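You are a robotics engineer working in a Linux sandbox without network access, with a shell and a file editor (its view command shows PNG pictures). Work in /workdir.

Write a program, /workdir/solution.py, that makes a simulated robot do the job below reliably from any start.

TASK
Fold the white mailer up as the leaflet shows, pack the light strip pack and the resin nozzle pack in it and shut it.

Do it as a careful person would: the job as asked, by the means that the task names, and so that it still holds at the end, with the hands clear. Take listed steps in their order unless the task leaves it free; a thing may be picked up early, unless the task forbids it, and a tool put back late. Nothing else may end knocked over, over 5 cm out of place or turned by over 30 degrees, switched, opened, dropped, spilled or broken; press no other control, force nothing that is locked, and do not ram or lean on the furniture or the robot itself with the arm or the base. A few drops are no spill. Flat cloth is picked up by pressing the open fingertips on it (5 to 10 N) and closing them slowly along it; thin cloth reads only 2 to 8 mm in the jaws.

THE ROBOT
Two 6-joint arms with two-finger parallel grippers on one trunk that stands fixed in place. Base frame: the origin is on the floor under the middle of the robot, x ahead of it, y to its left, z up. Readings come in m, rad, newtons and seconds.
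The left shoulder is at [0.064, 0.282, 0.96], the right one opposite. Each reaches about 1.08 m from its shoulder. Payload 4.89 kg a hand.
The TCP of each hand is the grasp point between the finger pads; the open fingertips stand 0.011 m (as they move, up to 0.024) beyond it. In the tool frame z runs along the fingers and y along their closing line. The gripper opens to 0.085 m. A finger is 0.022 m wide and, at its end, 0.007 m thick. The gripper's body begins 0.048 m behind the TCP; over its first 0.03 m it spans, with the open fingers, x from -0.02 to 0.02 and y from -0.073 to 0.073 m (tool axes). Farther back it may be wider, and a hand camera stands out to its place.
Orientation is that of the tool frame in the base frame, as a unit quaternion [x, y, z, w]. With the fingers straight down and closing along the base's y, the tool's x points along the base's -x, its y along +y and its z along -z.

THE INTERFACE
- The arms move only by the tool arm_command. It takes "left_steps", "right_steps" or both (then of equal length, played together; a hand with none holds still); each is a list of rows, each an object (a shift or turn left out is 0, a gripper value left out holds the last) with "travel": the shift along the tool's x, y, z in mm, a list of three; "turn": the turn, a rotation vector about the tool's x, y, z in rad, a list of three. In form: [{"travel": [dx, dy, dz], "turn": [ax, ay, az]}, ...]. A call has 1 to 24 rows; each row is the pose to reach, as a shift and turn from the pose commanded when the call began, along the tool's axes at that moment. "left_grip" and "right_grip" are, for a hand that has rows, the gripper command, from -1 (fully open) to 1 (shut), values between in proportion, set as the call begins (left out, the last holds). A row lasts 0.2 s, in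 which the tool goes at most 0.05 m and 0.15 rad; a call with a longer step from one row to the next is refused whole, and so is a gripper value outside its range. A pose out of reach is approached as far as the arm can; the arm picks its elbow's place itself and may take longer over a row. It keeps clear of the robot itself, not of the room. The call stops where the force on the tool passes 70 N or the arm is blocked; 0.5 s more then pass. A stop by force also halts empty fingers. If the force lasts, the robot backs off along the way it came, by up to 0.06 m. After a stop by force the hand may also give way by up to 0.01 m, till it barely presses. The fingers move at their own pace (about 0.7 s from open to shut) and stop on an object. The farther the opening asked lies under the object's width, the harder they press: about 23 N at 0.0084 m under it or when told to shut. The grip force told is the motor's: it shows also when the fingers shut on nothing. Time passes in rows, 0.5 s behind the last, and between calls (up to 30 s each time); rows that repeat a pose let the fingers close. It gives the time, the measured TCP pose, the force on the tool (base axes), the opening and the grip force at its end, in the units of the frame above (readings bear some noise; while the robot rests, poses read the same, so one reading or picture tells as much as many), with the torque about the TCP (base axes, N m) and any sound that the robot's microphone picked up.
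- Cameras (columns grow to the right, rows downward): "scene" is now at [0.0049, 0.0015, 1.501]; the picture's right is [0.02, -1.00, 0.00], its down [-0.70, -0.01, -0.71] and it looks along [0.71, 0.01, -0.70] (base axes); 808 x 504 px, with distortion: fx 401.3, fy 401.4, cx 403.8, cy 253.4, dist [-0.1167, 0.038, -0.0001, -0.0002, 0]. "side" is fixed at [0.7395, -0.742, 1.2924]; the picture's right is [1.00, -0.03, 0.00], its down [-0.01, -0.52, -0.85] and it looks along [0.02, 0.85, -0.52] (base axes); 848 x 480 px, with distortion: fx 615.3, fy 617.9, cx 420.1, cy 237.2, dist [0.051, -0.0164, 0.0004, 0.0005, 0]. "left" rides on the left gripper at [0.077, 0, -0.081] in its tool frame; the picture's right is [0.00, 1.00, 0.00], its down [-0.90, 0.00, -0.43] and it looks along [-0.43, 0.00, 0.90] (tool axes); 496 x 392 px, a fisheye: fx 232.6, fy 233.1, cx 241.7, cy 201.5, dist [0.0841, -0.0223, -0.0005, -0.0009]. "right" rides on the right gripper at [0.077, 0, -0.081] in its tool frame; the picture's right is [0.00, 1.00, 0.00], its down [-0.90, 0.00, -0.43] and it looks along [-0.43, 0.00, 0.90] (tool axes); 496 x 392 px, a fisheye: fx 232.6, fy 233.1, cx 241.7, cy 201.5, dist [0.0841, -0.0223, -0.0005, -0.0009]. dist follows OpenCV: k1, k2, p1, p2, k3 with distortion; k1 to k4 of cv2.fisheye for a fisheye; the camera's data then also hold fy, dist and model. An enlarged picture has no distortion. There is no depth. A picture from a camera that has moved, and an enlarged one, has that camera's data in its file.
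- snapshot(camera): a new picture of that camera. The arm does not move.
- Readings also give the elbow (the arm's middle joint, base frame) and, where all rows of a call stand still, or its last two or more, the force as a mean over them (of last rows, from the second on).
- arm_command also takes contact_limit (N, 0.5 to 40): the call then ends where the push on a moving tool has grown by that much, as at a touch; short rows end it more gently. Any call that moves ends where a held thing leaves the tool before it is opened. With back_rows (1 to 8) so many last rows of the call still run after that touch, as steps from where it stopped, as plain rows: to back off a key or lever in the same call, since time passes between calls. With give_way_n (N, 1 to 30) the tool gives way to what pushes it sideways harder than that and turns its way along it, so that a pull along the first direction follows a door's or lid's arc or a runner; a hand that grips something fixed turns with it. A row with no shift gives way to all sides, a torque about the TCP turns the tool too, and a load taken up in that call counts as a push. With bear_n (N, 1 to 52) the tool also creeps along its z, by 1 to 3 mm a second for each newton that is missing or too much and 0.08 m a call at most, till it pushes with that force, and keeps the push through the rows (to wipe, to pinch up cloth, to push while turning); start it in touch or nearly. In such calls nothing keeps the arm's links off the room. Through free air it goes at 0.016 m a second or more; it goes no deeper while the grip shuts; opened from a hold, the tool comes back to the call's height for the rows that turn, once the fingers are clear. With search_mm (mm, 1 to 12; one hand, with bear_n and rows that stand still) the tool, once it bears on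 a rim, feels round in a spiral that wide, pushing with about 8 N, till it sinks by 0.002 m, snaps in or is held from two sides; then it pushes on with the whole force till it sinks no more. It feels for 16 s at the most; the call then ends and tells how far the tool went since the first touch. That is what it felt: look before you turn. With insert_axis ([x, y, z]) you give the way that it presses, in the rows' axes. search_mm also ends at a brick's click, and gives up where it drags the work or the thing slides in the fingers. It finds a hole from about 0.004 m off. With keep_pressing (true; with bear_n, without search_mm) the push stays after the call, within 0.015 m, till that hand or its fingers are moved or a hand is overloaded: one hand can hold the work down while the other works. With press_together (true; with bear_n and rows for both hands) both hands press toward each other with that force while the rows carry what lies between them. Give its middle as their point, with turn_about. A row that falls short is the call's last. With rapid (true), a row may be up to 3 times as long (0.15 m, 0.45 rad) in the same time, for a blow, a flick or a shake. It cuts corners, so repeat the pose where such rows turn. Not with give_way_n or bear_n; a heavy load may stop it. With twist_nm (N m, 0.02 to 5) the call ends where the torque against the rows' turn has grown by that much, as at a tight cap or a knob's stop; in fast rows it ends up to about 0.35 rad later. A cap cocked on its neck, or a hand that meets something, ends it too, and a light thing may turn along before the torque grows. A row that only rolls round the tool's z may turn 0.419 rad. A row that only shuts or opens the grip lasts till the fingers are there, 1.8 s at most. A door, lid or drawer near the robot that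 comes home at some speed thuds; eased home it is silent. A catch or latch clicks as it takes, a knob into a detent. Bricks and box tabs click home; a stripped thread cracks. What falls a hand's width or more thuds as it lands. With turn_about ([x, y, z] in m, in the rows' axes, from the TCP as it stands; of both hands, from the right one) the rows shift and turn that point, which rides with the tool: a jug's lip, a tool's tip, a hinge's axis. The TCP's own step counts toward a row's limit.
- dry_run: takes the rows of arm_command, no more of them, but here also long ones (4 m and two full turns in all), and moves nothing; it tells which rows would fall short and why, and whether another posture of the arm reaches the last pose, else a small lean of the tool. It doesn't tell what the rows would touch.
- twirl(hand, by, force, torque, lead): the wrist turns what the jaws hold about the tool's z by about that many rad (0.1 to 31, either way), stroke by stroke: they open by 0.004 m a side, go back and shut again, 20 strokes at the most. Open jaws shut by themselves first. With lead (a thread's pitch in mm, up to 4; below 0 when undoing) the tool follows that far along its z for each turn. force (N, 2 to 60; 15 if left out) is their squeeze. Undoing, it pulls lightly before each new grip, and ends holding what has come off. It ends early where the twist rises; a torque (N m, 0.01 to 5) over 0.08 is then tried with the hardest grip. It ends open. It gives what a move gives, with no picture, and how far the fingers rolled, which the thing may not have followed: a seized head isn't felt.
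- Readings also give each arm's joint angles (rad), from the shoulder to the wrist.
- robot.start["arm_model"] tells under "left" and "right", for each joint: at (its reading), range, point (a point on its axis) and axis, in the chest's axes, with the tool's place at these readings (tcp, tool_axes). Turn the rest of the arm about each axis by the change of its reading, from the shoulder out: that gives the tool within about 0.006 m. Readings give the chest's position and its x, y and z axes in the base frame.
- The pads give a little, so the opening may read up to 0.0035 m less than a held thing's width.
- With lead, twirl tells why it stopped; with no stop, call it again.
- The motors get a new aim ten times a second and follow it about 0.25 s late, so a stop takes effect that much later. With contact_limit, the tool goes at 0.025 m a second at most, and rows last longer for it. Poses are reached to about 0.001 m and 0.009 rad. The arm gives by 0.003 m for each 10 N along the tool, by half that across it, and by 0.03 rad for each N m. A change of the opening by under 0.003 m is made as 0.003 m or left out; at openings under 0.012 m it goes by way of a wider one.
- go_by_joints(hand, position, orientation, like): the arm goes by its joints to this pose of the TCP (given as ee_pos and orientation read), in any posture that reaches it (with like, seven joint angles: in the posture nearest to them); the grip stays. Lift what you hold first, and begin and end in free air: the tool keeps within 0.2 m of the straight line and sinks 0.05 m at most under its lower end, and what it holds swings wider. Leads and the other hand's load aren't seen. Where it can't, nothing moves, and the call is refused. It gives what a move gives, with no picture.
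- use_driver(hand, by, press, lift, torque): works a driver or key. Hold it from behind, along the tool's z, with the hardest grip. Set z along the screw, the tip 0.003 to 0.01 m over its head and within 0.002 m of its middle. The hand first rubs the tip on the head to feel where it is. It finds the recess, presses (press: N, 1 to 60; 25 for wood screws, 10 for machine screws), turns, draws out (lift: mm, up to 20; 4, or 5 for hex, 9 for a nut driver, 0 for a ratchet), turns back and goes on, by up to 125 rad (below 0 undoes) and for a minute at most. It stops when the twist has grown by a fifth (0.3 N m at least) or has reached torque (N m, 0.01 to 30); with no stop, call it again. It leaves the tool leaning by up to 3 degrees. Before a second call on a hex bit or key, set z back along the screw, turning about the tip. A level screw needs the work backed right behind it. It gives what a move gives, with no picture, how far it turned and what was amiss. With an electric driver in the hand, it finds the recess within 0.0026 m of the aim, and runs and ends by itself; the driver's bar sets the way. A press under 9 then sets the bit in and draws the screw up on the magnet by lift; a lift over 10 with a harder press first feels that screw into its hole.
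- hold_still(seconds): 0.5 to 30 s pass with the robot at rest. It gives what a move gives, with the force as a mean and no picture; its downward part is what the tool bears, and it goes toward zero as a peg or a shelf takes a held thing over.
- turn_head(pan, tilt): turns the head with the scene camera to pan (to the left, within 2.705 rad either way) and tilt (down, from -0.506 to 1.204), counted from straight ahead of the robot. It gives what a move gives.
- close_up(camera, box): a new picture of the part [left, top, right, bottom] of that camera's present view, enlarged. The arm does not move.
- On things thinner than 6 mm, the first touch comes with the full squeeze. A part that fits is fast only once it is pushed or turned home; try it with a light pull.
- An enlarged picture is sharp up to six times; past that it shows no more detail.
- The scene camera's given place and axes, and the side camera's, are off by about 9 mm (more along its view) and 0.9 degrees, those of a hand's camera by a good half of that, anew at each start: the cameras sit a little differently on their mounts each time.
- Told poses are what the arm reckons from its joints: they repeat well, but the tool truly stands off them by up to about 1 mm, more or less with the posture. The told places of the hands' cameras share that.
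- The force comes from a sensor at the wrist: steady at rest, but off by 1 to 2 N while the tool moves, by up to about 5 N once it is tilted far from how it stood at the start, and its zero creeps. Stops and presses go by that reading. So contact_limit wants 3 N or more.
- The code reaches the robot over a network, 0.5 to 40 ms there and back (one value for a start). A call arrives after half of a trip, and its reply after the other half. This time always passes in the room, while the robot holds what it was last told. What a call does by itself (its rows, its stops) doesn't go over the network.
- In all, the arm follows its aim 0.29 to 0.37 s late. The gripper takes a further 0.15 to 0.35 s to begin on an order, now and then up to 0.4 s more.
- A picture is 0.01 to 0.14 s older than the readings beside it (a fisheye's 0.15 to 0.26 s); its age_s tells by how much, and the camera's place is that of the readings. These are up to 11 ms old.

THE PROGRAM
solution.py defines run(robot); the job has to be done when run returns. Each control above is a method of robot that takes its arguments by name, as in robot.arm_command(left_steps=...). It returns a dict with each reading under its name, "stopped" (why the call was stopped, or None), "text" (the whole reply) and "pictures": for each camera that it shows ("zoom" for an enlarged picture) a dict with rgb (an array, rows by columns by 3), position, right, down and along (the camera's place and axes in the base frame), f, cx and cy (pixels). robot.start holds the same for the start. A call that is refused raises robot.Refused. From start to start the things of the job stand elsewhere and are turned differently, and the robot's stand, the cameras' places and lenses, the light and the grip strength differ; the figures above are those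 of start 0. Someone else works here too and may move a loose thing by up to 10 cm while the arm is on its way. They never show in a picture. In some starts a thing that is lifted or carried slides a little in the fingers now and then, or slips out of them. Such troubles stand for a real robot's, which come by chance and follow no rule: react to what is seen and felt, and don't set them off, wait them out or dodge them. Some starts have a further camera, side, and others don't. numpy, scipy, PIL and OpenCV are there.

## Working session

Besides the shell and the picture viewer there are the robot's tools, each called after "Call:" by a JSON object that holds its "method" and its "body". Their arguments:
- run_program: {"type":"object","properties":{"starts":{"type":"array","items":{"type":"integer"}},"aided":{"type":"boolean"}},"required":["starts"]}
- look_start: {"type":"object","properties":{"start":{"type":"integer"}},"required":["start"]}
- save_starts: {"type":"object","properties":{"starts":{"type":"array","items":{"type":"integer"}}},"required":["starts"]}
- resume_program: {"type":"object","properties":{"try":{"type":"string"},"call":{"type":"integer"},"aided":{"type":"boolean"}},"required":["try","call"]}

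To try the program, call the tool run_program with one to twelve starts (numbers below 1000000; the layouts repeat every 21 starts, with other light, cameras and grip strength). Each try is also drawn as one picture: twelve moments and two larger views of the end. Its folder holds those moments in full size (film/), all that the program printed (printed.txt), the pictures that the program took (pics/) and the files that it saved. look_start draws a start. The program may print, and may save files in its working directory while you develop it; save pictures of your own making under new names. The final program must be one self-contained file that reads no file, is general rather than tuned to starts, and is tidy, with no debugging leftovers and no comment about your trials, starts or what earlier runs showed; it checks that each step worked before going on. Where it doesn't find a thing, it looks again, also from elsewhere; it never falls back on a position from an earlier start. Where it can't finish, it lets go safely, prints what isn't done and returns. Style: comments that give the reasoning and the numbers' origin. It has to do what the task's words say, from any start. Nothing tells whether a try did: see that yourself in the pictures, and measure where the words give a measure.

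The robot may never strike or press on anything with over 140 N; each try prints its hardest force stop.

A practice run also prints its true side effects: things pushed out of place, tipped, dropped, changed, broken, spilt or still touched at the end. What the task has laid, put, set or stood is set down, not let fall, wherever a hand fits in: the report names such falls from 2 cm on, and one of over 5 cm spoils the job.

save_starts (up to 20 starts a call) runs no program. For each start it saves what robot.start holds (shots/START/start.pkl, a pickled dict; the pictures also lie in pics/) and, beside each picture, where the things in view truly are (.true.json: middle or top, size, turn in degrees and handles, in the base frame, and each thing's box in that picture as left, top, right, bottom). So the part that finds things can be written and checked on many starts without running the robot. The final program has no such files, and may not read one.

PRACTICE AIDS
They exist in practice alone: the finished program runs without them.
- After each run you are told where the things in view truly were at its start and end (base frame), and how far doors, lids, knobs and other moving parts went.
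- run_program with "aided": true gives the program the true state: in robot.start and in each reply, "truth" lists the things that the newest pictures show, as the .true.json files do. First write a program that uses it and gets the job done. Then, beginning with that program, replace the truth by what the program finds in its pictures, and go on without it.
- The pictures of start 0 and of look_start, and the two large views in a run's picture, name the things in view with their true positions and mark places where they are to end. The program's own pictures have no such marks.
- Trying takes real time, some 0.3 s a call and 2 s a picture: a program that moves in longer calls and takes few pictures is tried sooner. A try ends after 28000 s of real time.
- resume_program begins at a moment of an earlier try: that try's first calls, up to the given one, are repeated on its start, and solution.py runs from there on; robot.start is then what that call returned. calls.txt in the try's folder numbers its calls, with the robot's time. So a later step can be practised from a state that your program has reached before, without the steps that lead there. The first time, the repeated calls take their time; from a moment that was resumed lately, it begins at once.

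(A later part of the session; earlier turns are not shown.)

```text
truly, at the end (base frame, m): white mailer middle [0.662, -0.003, 0.731], turned -89.0 degrees; light strip pack middle [0.664, -0.049, 0.741], turned -179.0 degrees; white mailer inside top [0.666, -0.003, 0.733], turned -89.0 degrees; resin nozzle pack middle [0.66, 0.015, 0.741], turned -178.0 degrees; water bottle middle [0.36, -0.75, 0.976], turned -180.0 degrees; blue polish bottle middle [0.67, 0.675, 0.767], turned -90.0 degrees; rinsing glass middle [0.36, -0.89, 0.938], turned -180.0 degrees; paint drawer middle [0.32, -0.807, 0.698], slid to 0.0 (shut 0.0, open 0.33); duster middle [0.836, 0.416, 0.746], its own corners [[0.791, 0.52, 0.733], [0.886, 0.46, 0.733], [0.779, 0.322, 0.733], [0.861, 0.412, 0.747]], 27% lying open
truly, parts that move: white mailer left inner wall turns from 90 (shut) to 0 (open) degrees: 0 at the start, 0 to 120.5 on the way, 92.7 at the end; white mailer left wall top turns from 90 (shut) to 0 (open) degrees: 0 at the start, -0.3 to 88.1 on the way, 86.6 at the end; white mailer left outer wall turns from 90 (shut) to 0 (open) degrees: -0 at the start, -0 to 91.8 on the way, 89.5 at the end; white mailer left front ear turns from 90 (shut) to 0 (open) degrees: -0 at the start, -18.2 to 147.4 on the way, 89.5 at the end; white mailer left back ear turns from 90 (shut) to 0 (open) degrees: 0 at the start, -14.9 to 144.7 on the way, 89.5 at the end; white mailer right front ear turns from 90 (shut) to 0 (open) degrees: -0 at the start, -18.2 to 147.2 on the way, 89.5 at the end; white mailer front wall turns from 90 (shut) to 0 (open) degrees: 0 at the start, 0 to 142.9 on the way, 89.4 at the end; white mailer left lid wing turns from 90 (shut) to 0 (open) degrees: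 0 at the start, 0 to 150.7 on the way, 89.9 at the end
The mailer is folded, packed and shut.

start 331: the program ran to its end; ended at 1100 s after 485 calls; force stops 1, the hardest at 70 N; side effects: none; picture: runs/102_start331/film.png
truly, at the start (base frame, m): white mailer middle [0.758, 0.005, 0.731], turned -81.0 degrees; light strip pack middle [0.685, -0.293, 0.738], turned 96.0 degrees; white mailer inside top [0.762, 0.005, 0.733], turned -81.0 degrees; resin nozzle pack middle [0.797, -0.3, 0.738], turned -63.0 degrees; white mailer left front ear middle [0.66, 0.099, 0.731], turned to -0.0 degrees (shut 90.0, open 0.0); white mailer right front ear middle [0.694, -0.116, 0.731], turned to -0.0 degrees (shut 90.0, open 0.0); white mailer right inner wall middle [0.787, -0.176, 0.731], turned to 0.0 degrees (shut 90.0, open 0.0); white mailer left wall top middle [0.734, 0.154, 0.731], turned to 0.0 degrees (shut 90.0, open 0.0); white mailer left inner wall middle [0.729, 0.186, 0.731], turned to 0.0 degrees (shut 90.0, open 0.0); white mailer front wall middle [0.676, -0.009, 0.731], turned to 0.0 degrees (shut 90.0, open 0.0); white mailer left outer wall middle [0.739, 0.121, 0.731], turned to -0.0 degrees (shut 90.0, open 0.0); white mailer right wall top middle [0.782, -0.144, 0.731], turned to 0.0 degrees (shut 90.0, open 0.0); white mailer right outer wall middle [0.777, -0.112, 0.731], turned to -0.0 degrees (shut 90.0, open 0.0); white mailer left back ear middle [0.822, 0.125, 0.731], turned to 0.0 degrees (shut 90.0, open 0.0); white mailer right back ear middle [0.857, -0.089, 0.731], turned to 0.0 degrees (shut 90.0, open 0.0); white mailer back wall middle [0.841, 0.018, 0.731], turned to -0.0 degrees (shut 90.0, open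 0.0)
truly, at the end (base frame, m): white mailer middle [0.666, 0.046, 0.731], turned -89.0 degrees; light strip pack middle [0.663, 0.001, 0.741], turned 0.0 degrees; white mailer inside top [0.67, 0.046, 0.733], turned -89.0 degrees; resin nozzle pack middle [0.668, 0.066, 0.741], turned 2.0 degrees; water bottle middle [0.36, -0.7, 0.976], turned 180.0 degrees; rinsing glass middle [0.36, -0.84, 0.938], turned 180.0 degrees; blue polish bottle middle [0.67, 0.725, 0.767], turned -90.0 degrees; white paint jar middle [0.48, -0.71, 0.69], turned -105.0 degrees; yellow paint jar cap middle [0.28, -0.71, 0.707], turned -105.0 degrees; paint drawer middle [0.32, -0.757, 0.698], slid to 0.0 (shut 0.0, open 0.33); duster middle [0.836, 0.465, 0.746], its own corners [[0.791, 0.57, 0.733], [0.886, 0.509, 0.733], [0.779, 0.371, 0.733], [0.861, 0.462, 0.747]], 27% lying open
truly, parts that move: white mailer left front ear turns from 90 (shut) to 0 (open) degrees: -0 at the start, -20.2 to 145.9 on the way, 89.5 at the end; white mailer right front ear turns from 90 (shut) to 0 (open) degrees: -0 at the start, -20.2 to 147 on the way, 89.5 at the end; white mailer right inner wall turns from 90 (shut) to 0 (open) degrees: 0 at the start, 0 to 100.1 on the way, 89 at the end; white mailer left wall top turns from 90 (shut) to 0 (open) degrees: 0 at the start, -0.2 to 90 on the way, 88.6 at the end; white mailer left inner wall turns from 90 (shut) to 0 (open) degrees: 0 at the start, 0 to 117.4 on the way, 90.7 at the end; white mailer front wall turns from 90 (shut) to 0 (open) degrees: 0 at the start, 0 to 143.6 on the way, 89.4 at the end; white mailer left outer wall turns from 90 (shut) to 0 (open) degrees: -0 at the start, -0 to 91.3 on the way, 89.5 at the end; white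 mailer right wall top turns from 90 (shut) to 0 (open) degrees: 0 at the start, -0.1 to 99.5 on the way, 90.3 at the end
While trying to fold the front and back walls: a hand was stopped (stopped in row 7 (right hand): the force on the tool passed its limit at 70 N (the readings are from after the stop); the commanded pose is now the measured one).
The mailer is folded, packed and shut.

start 332: the program ran to its end; ended at 1128 s after 506 calls; force stops 0; side effects: none; picture: runs/102_start332/film.png
truly, at the start (base frame, m): white mailer middle [0.707, 0.073, 0.732], turned -97.0 degrees; light strip pack middle [0.676, -0.297, 0.738], turned 178.0 degrees; white mailer inside top [0.711, 0.072, 0.733], turned -97.0 degrees; resin nozzle pack middle [0.865, -0.172, 0.738], turned 127.0 degrees; white mailer left front ear middle [0.638, 0.19, 0.732], turned to -0.0 degrees (shut 90.0, open 0.0); white mailer left inner wall middle [0.728, 0.255, 0.733], turned to 0.1 degrees (shut 90.0, open 0.0); white mailer left wall top middle [0.724, 0.223, 0.732], turned to 0.1 degrees (shut 90.0, open 0.0); white mailer left outer wall middle [0.72, 0.19, 0.732], turned to 0.9 degrees (shut 90.0, open 0.0); white mailer front wall middle [0.624, 0.082, 0.732], turned to -0.0 degrees (shut 90.0, open 0.0); white mailer right inner wall middle [0.686, -0.109, 0.732], turned to 0.0 degrees (shut 90.0, open 0.0); white mailer left back ear middle [0.801, 0.171, 0.731], turned to 0.0 degrees (shut 90.0, open 0.0); white mailer right wall top middle [0.69, -0.077, 0.732], turned to -0.0 degrees (shut 90.0, open 0.0); white mailer back wall middle [0.79, 0.063, 0.731], turned to 0.0 degrees (shut 90.0, open 0.0); white mailer right outer wall middle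 [0.693, -0.044, 0.732], turned to 0.0 degrees (shut 90.0, open 0.0); duster middle [0.836, 0.465, 0.746], its own corners [[0.791, 0.57, 0.733], [0.886, 0.509, 0.733], [0.779, 0.371, 0.733], [0.861, 0.462, 0.747]], 27% lying open; white mailer right front ear middle [0.613, -0.026, 0.732], turned to 0.0 degrees (shut 90.0, open 0.0)
truly, at the end (base frame, m): white mailer middle [0.668, 0.046, 0.731], turned -88.0 degrees; light strip pack middle [0.672, 0.001, 0.741], turned -178.0 degrees; white mailer inside top [0.672, 0.047, 0.733], turned -88.0 degrees; resin nozzle pack middle [0.667, 0.066, 0.741], turned -178.0 degrees; water bottle middle [0.36, -0.7, 0.976], turned 180.0 degrees; rinsing glass middle [0.36, -0.84, 0.938], turned 180.0 degrees; blue polish bottle middle [0.67, 0.725, 0.767], turned -90.0 degrees; white paint jar middle [0.48, -0.71, 0.69], turned -105.0 degrees; paint drawer middle [0.32, -0.757, 0.698], slid to 0.0 (shut 0.0, open 0.33); duster middle [0.836, 0.465, 0.746], its own corners [[0.791, 0.57, 0.733], [0.886, 0.509, 0.733], [0.779, 0.371, 0.733], [0.861, 0.462, 0.747]], 27% lying open
truly, parts that move: white mailer left front ear turns from 90 (shut) to 0 (open) degrees: -0 at the start, -17.3 to 144.8 on the way, 89.5 at the end; white mailer left inner wall turns from 90 (shut) to 0 (open) degrees: 0.1 at the start, -0 to 117.8 on the way, 91.8 at the end; white mailer left wall top turns from 90 (shut) to 0 (open) degrees: 0.1 at the start, -0.2 to 89 on the way, 87.5 at the end; white mailer left outer wall turns from 90 (shut) to 0 (open) degrees: 0.9 at the start, -0 to 91.4 on the way, 89.5 at the end; white mailer front wall turns from 90 (shut) to 0 (open) degrees: -0 at the start, -0 to 142.5 on the way, 89.4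 at the end; white mailer right inner wall turns from 90 (shut) to 0 (open) degrees: 0 at the start, 0 to 109.5 on the way, 88.3 at the end; white mailer left back ear turns from 90 (shut) to 0 (open) degrees: 0 at the start, -14.4 to 146.8 on the way, 89.5 at the end; white mailer right wall top turns from 90 (shut) to 0 (open) degrees: -0 at the start, -0.1 to 99.4 on the way, 91 at the end
The mailer is folded, packed and shut.

start 333: the program ran to its end; ended at 1082 s after 474 calls; force stops 0; side effects: none; picture: runs/102_start333/film.png
truly, at the start (base frame, m): white mailer middle [0.736, -0.046, 0.731], turned -88.0 degrees; light strip pack middle [0.85, -0.219, 0.738], turned 156.0 degrees; white mailer inside top [0.74, -0.046, 0.733], turned -88.0 degrees; resin nozzle pack middle [0.882, -0.323, 0.738], turned 65.0 degrees; white mailer left inner wall middle [0.728, 0.137, 0.731], turned to 0.0 degrees (shut 90.0, open 0.0); white mailer left front ear middle [0.649, 0.059, 0.731], turned to -0.0 degrees (shut 90.0, open 0.0); white mailer left wall top middle [0.73, 0.104, 0.731], turned to 0.0 degrees (shut 90.0, open 0.0); white mailer left outer wall middle [0.731, 0.072, 0.731], turned to -0.0 degrees (shut 90.0, open 0.0); white mailer left back ear middle [0.813, 0.065, 0.731], turned to 0.0 degrees (shut 90.0, open 0.0); white mailer front wall middle [0.652, -0.05, 0.731], turned to 0.0 degrees (shut 90.0, open 0.0); white mailer right inner wall middle [0.743, -0.229, 0.731], turned to 0.0 degrees (shut 90.0, open 0.0); water bottle middle [0.36, -0.75, 0.976], turned 180.0 degrees; white mailer right wall top middle [0.742, -0.197, 0.731], turned to 0.0 degrees (shut 90.0, open 0.0); white mailer right front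 ear middle [0.658, -0.158, 0.731], turned to -0.0 degrees (shut 90.0, open 0.0); white mailer back wall middle [0.819, -0.043, 0.731], turned to -0.0 degrees (shut 90.0, open 0.0); white mailer left lid wing middle [0.898, 0.059, 0.731], turned to 0.0 degrees (shut 90.0, open 0.0)
truly, at the end (base frame, m): white mailer middle [0.668, -0.005, 0.731], turned -87.0 degrees; light strip pack middle [0.671, -0.05, 0.741], turned -177.0 degrees; white mailer inside top [0.672, -0.004, 0.733], turned -87.0 degrees; resin nozzle pack middle [0.667, 0.016, 0.741], turned 4.0 degrees; water bottle middle [0.36, -0.75, 0.976], turned 180.0 degrees; blue polish bottle middle [0.67, 0.675, 0.767], turned -90.0 degrees; rinsing glass middle [0.36, -0.89, 0.938], turned 180.0 degrees; paint drawer middle [0.32, -0.807, 0.698], slid to 0.0 (shut 0.0, open 0.33); duster middle [0.836, 0.415, 0.746], its own corners [[0.791, 0.52, 0.733], [0.886, 0.459, 0.733], [0.779, 0.321, 0.733], [0.861, 0.412, 0.747]], 27% lying open
truly, parts that move: white mailer left inner wall turns from 90 (shut) to 0 (open) degrees: 0 at the start, 0 to 111.5 on the way, 92 at the end; white mailer left front ear turns from 90 (shut) to 0 (open) degrees: -0 at the start, -18.7 to 147.8 on the way, 89.5 at the end; white mailer left wall top turns from 90 (shut) to 0 (open) degrees: 0 at the start, -0.2 to 88.6 on the way, 87.3 at the end; white mailer left outer wall turns from 90 (shut) to 0 (open) degrees: -0 at the start, -0 to 91.2 on the way, 89.5 at the end; white mailer left back ear turns from 90 (shut) to 0 (open) degrees: 0 at the start, -14.8 to 144 on the way, 89.5 at the end; white mailer front wall turns from 90 (shut) to 0 (open) degrees: 0 at the start, 0 to 143 on the way, 89.4 at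 the end; white mailer right inner wall turns from 90 (shut) to 0 (open) degrees: 0 at the start, 0 to 102.7 on the way, 87.7 at the end; white mailer right wall top turns from 90 (shut) to 0 (open) degrees: 0 at the start, -0.1 to 99.5 on the way, 91.6 at the end
The mailer is folded, packed and shut.

start 334: the program ran to its end; ended at 1023 s after 438 calls; force stops 0; side effects: none; picture: runs/102_start334/film.png
truly, at the start (base frame, m): white mailer middle [0.713, -0.119, 0.731], turned -95.0 degrees; light strip pack middle [0.823, -0.401, 0.738], turned -132.0 degrees; white mailer inside top [0.717, -0.119, 0.733], turned -95.0 degrees; resin nozzle pack middle [0.955, -0.394, 0.738], turned -32.0 degrees; white mailer left front ear middle [0.641, -0.003, 0.731], turned to -0.0 degrees (shut 90.0, open 0.0); white mailer left inner wall middle [0.729, 0.064, 0.731], turned to 0.0 degrees (shut 90.0, open 0.0); white mailer left wall top middle [0.727, 0.032, 0.731], turned to 0.0 degrees (shut 90.0, open 0.0); white mailer left outer wall middle [0.724, -0.001, 0.731], turned to -0.0 degrees (shut 90.0, open 0.0); white mailer front wall middle [0.631, -0.111, 0.731], turned to 0.0 degrees (shut 90.0, open 0.0); water bottle middle [0.36, -0.8, 0.976], turned -180.0 degrees; white mailer left back ear middle [0.805, -0.018, 0.731], turned to 0.0 degrees (shut 90.0, open 0.0); white mailer right front ear middle [0.622, -0.22, 0.731], turned to -0.0 degrees (shut 90.0, open 0.0); white mailer right inner wall middle [0.697, -0.301, 0.731], turned to 0.0 degrees (shut 90.0, open 0.0); white mailer back wall middle [0.797, -0.126, 0.731], turned to -0.0 degrees (shut 90.0, open 0.0); white mailer right wall top middle [0.7, -0.269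, 0.731], turned to 0.0 degrees (shut 90.0, open 0.0); white mailer right outer wall middle [0.703, -0.236, 0.731], turned to -0.0 degrees (shut 90.0, open 0.0)
truly, at the end (base frame, m): white mailer middle [0.662, -0.054, 0.731], turned -89.0 degrees; light strip pack middle [0.661, -0.1, 0.741], turned -180.0 degrees; white mailer inside top [0.666, -0.054, 0.733], turned -89.0 degrees; resin nozzle pack middle [0.664, -0.034, 0.741], turned 1.0 degrees; blue polish bottle middle [0.67, 0.625, 0.767], turned -90.0 degrees; water bottle middle [0.36, -0.8, 0.976], turned -180.0 degrees
truly, parts that move: white mailer left front ear turns from 90 (shut) to 0 (open) degrees: -0 at the start, -21.5 to 149.5 on the way, 89.5 at the end; white mailer left inner wall turns from 90 (shut) to 0 (open) degrees: 0 at the start, 0 to 113.8 on the way, 92.3 at the end; white mailer left wall top turns from 90 (shut) to 0 (open) degrees: 0 at the start, -0.2 to 88.4 on the way, 87 at the end; white mailer left outer wall turns from 90 (shut) to 0 (open) degrees: -0 at the start, -0 to 91.5 on the way, 89.5 at the end; white mailer front wall turns from 90 (shut) to 0 (open) degrees: 0 at the start, 0 to 144.1 on the way, 89.4 at the end; white mailer left back ear turns from 90 (shut) to 0 (open) degrees: 0 at the start, -16.7 to 146.8 on the way, 89.5 at the end; white mailer right front ear turns from 90 (shut) to 0 (open) degrees: -0 at the start, -21.5 to 145 on the way, 89.5 at the end; white mailer right inner wall turns from 90 (shut) to 0 (open) degrees: 0 at the start, 0 to 109.5 on the way, 88.8 at the end
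The mailer is folded, packed and shut.

start 335: the program ran to its end; ended at 1541 s after 626 calls; force stops 0; side effects: none; picture: runs/102_start335/film.png
truly, at the start (base frame, m): white mailer middle [0.562, 0.62, 0.731], turned 3.0 degrees; light strip pack middle [0.7, 0.292, 0.738], turned -156.0 degrees; white mailer inside top [0.562, 0.624, 0.733], turned 3.0 degrees; resin nozzle pack middle [0.764, 0.414, 0.738], turned -177.0 degrees; water bottle middle [0.75, -0.17, 0.976], turned -135.0 degrees; water bottle cap middle [0.75, -0.17, 1.051], turned -135.0 degrees; white mailer left front ear middle [0.458, 0.532, 0.731], turned to -0.0 degrees (shut 90.0, open 0.0); white mailer left inner wall middle [0.379, 0.61, 0.731], turned to 0.0 degrees (shut 90.0, open 0.0); white mailer left wall top middle [0.412, 0.612, 0.731], turned to 0.0 degrees (shut 90.0, open 0.0); white mailer left outer wall middle [0.444, 0.614, 0.731], turned to -0.0 degrees (shut 90.0, open 0.0); white mailer left back ear middle [0.45, 0.696, 0.731], turned to 0.0 degrees (shut 90.0, open 0.0); white mailer front wall middle [0.566, 0.537, 0.731], turned to 0.0 degrees (shut 90.0, open 0.0); white mailer back wall middle [0.558, 0.703, 0.731], turned to -0.0 degrees (shut 90.0, open 0.0); white mailer left lid wing middle [0.456, 0.78, 0.731], turned to 0.0 degrees (shut 90.0, open 0.0); white mailer right front ear middle [0.675, 0.543, 0.731], turned to -0.0 degrees (shut 90.0, open 0.0); white paint jar cap middle [0.841, -0.092, 0.707], turned -60.0 degrees
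truly, at the end (base frame, m): white mailer middle [0.644, 0.4, 0.731], turned -76.0 degrees; light strip pack middle [0.633, 0.446, 0.741], turned -166.0 degrees; white mailer inside top [0.648, 0.401, 0.733], turned -76.0 degrees; resin nozzle pack middle [0.651, 0.383, 0.741], turned -167.0 degrees; water bottle middle [0.75, -0.17, 0.976], turned -135.0 degrees; blue polish bottle middle [-0.039, 1.057, 0.767], turned -45.0 degrees; water bottle cap middle [0.75, -0.17, 1.051], turned -135.0 degrees; hull grey paint jar middle [0.644, -0.318, 0.69], turned -60.0 degrees; yellow paint jar middle [0.7, -0.233, 0.69], turned -60.0 degrees; rinsing glass middle [0.849, -0.269, 0.938], turned -135.0 degrees; duster middle [0.262, 0.991, 0.746], its own corners [[0.156, 1.033, 0.733], [0.266, 1.058, 0.733], [0.288, 0.884, 0.733], [0.282, 1.006, 0.747]], 27% lying open; paint drawer middle [0.761, -0.238, 0.698], slid to 0.0 (shut 0.0, open 0.33); blue paint jar middle [0.785, -0.177, 0.69], turned -60.0 degrees
truly, parts that move: white mailer left front ear turns from 90 (shut) to 0 (open) degrees: -0 at the start, -21.1 to 146.1 on the way, 89.5 at the end; white mailer left inner wall turns from 90 (shut) to 0 (open) degrees: 0 at the start, 0 to 109.8 on the way, 86.5 at the end; white mailer left wall top turns from 90 (shut) to 0 (open) degrees: 0 at the start, -0.1 to 99.4 on the way, 92.8 at the end; white mailer left outer wall turns from 90 (shut) to 0 (open) degrees: -0 at the start, -0 to 90.4 on the way, 89.5 at the end; white mailer left back ear turns from 90 (shut) to 0 (open) degrees: 0 at the start, -14.3 to 146.7 on the way, 89.5 at the end; white mailer front wall turns from 90 (shut) to 0 (open) degrees: 0 at the start, 0 to 143.9 on the way, 89.4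 at the end; white mailer back wall turns from 90 (shut) to 0 (open) degrees: -0 at the start, -0 to 143 on the way, 91 at the end; white mailer left lid wing turns from 90 (shut) to 0 (open) degrees: 0 at the start, 0 to 152.1 on the way, 90.6 at the end
The mailer is folded, packed and shut.
```

```bash
cd /workdir && ls runs/102_start325 runs/102_start325/film; cat dev/sheet.py
```

```text
runs/102_start325:
calls.txt
film
film.png
pics
printed.txt
solution.py

runs/102_start325/film:
00_0s.png
01_28s.png
02_75s.png
03_113s.png
04_164s.png
05_239s.png
06_380s.png
07_532s.png
08_663s.png
09_777s.png
10_970s.png
11_1082s.png
import sys,cv2,numpy as np
out=sys.argv[1]; cols=int(sys.argv[2]); w=int(sys.argv[3]); ims=[]
for f in sys.argv[4:]:
    im=cv2.imread(f); im=cv2.resize(im,(w,int(im.shape[0]*w/im.shape[1])),interpolation=cv2.INTER_AREA); cv2.putText(im,f.split('/')[-1][:-4],(4,14),0,0.45,(0,255,255),1); ims.append(im)
h=max(i.shape[0] for i in ims); ims=[np.pad(i,((0,h-i.shape[0]),(0,0),(0,0))) for i in ims]
while len(ims)%cols: ims.append(np.zeros_like(ims[0]))
cv2.imwrite(out,np.vstack([np.hstack(ims[i:i+cols]) for i in range(0,len(ims),cols)]))
```

View /workdir/runs/102_start324/film.png

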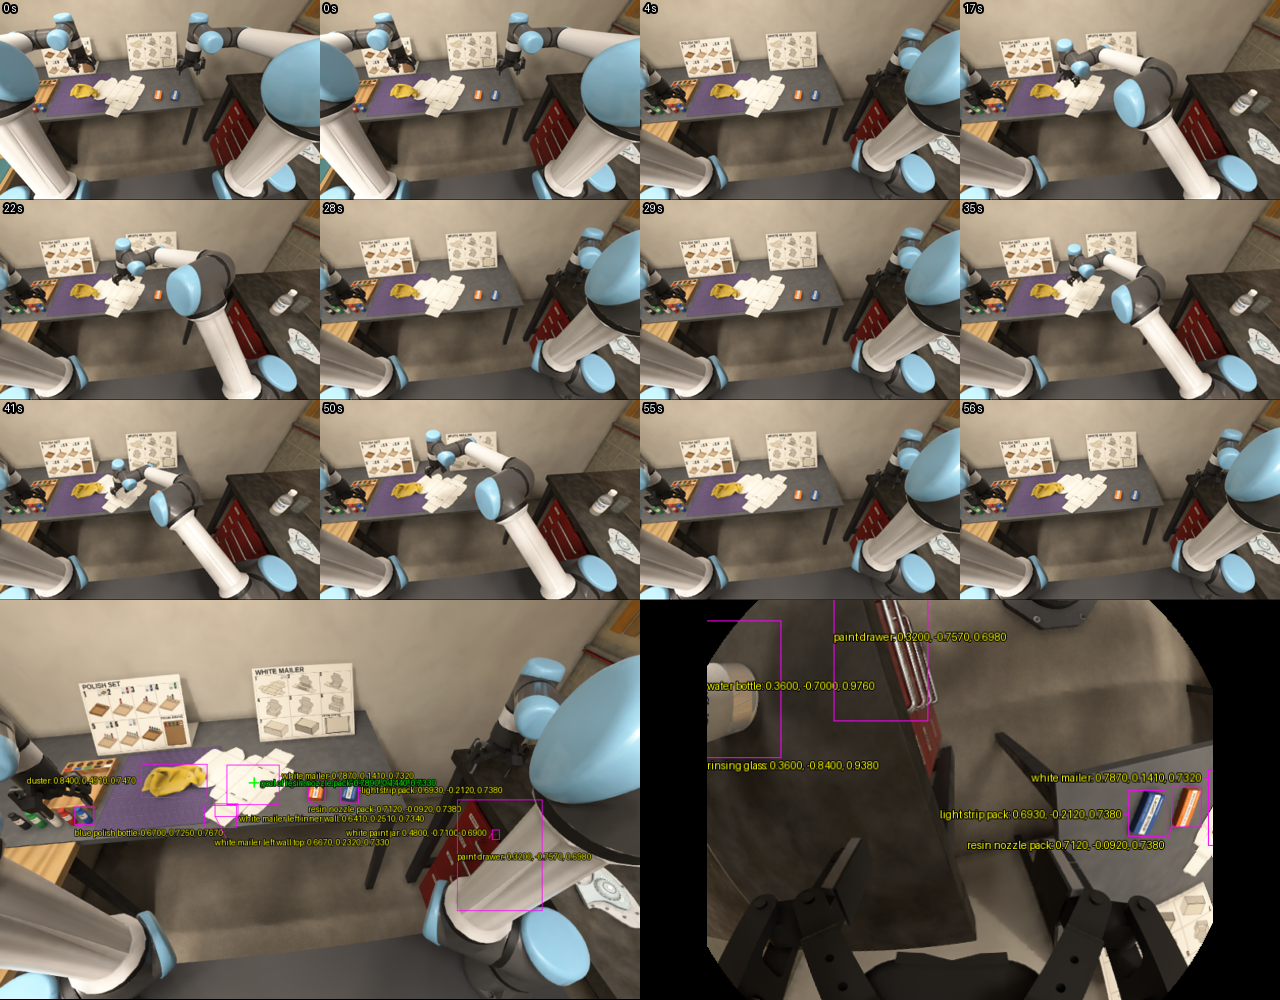

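```bash
cd /workdir && python3 - <<'E'
import cv2,numpy as np
ims=[]
for s in range(325,336):
    im=cv2.imread(f'runs/102_start{s}/film.png')
    h=im.shape[0]
    c=im[600:1000,0:640]
    if s==335: c=c[60:330,0:430]
    else: c=c[80:300,130:480]
    c=cv2.resize(c,(480,300),interpolation=cv2.INTER_CUBIC)
    cv2.putText(c,str(s),(4,18),0,0.6,(0,255,255),2)
    ims.append(c)
ims.append(np.zeros_like(ims[0]))
cv2.imwrite('/tmp/ends.png',np.vstack([np.hstack(ims[i:i+3]) for i in range(0,12,3)]))
E
for s in 325 330 335; do ls runs/102_start$s/pics | tail -3; done
```

```text
527_zoom.png
528_zoom.json
528_zoom.png
525_zoom.png
526_zoom.json
526_zoom.png
686_zoom.png
687_zoom.json
687_zoom.png
```

View /tmp/ends.png

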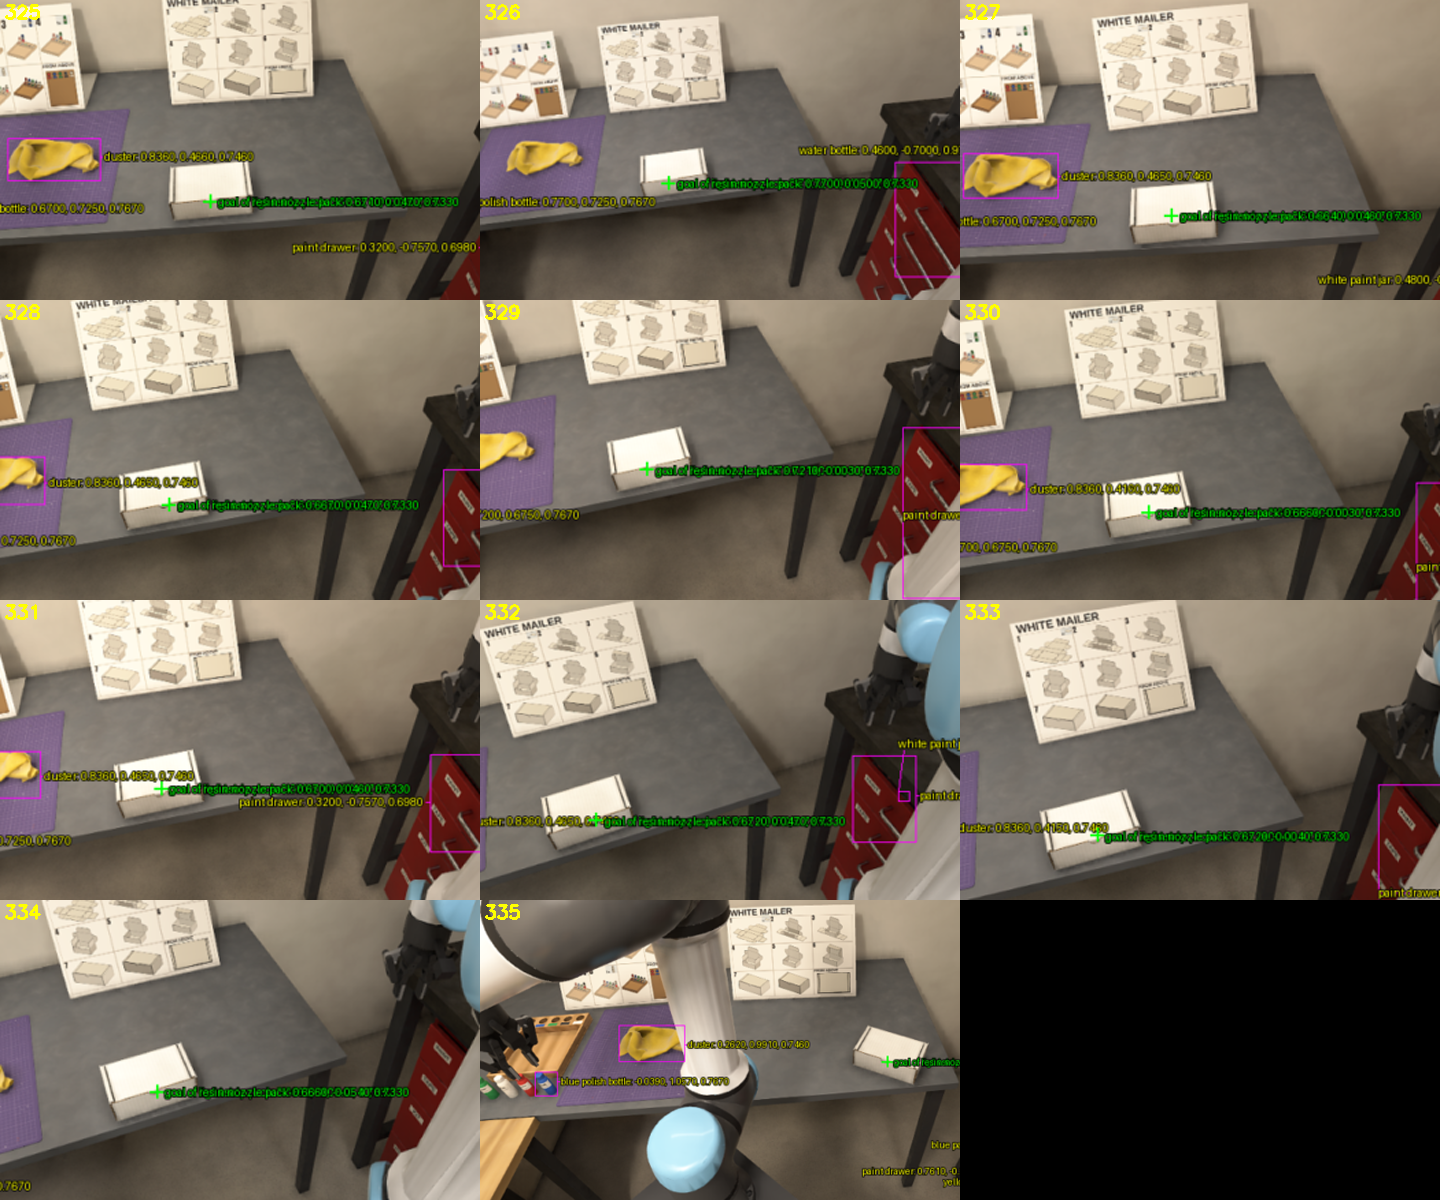

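```bash
cd /workdir && python3 dev/sheet.py /tmp/z.png 4 400 $(for s in 325 326 327 328 329 330 331 332 333 334 335; do ls runs/102_start$s/pics/*zoom.png | tail -1; done); wc -l src/*
```

```text
   305 src/a_core.py
   499 src/b_vision.py
   616 src/c_bench.py
   622 src/d_job.py
  2042 total
```

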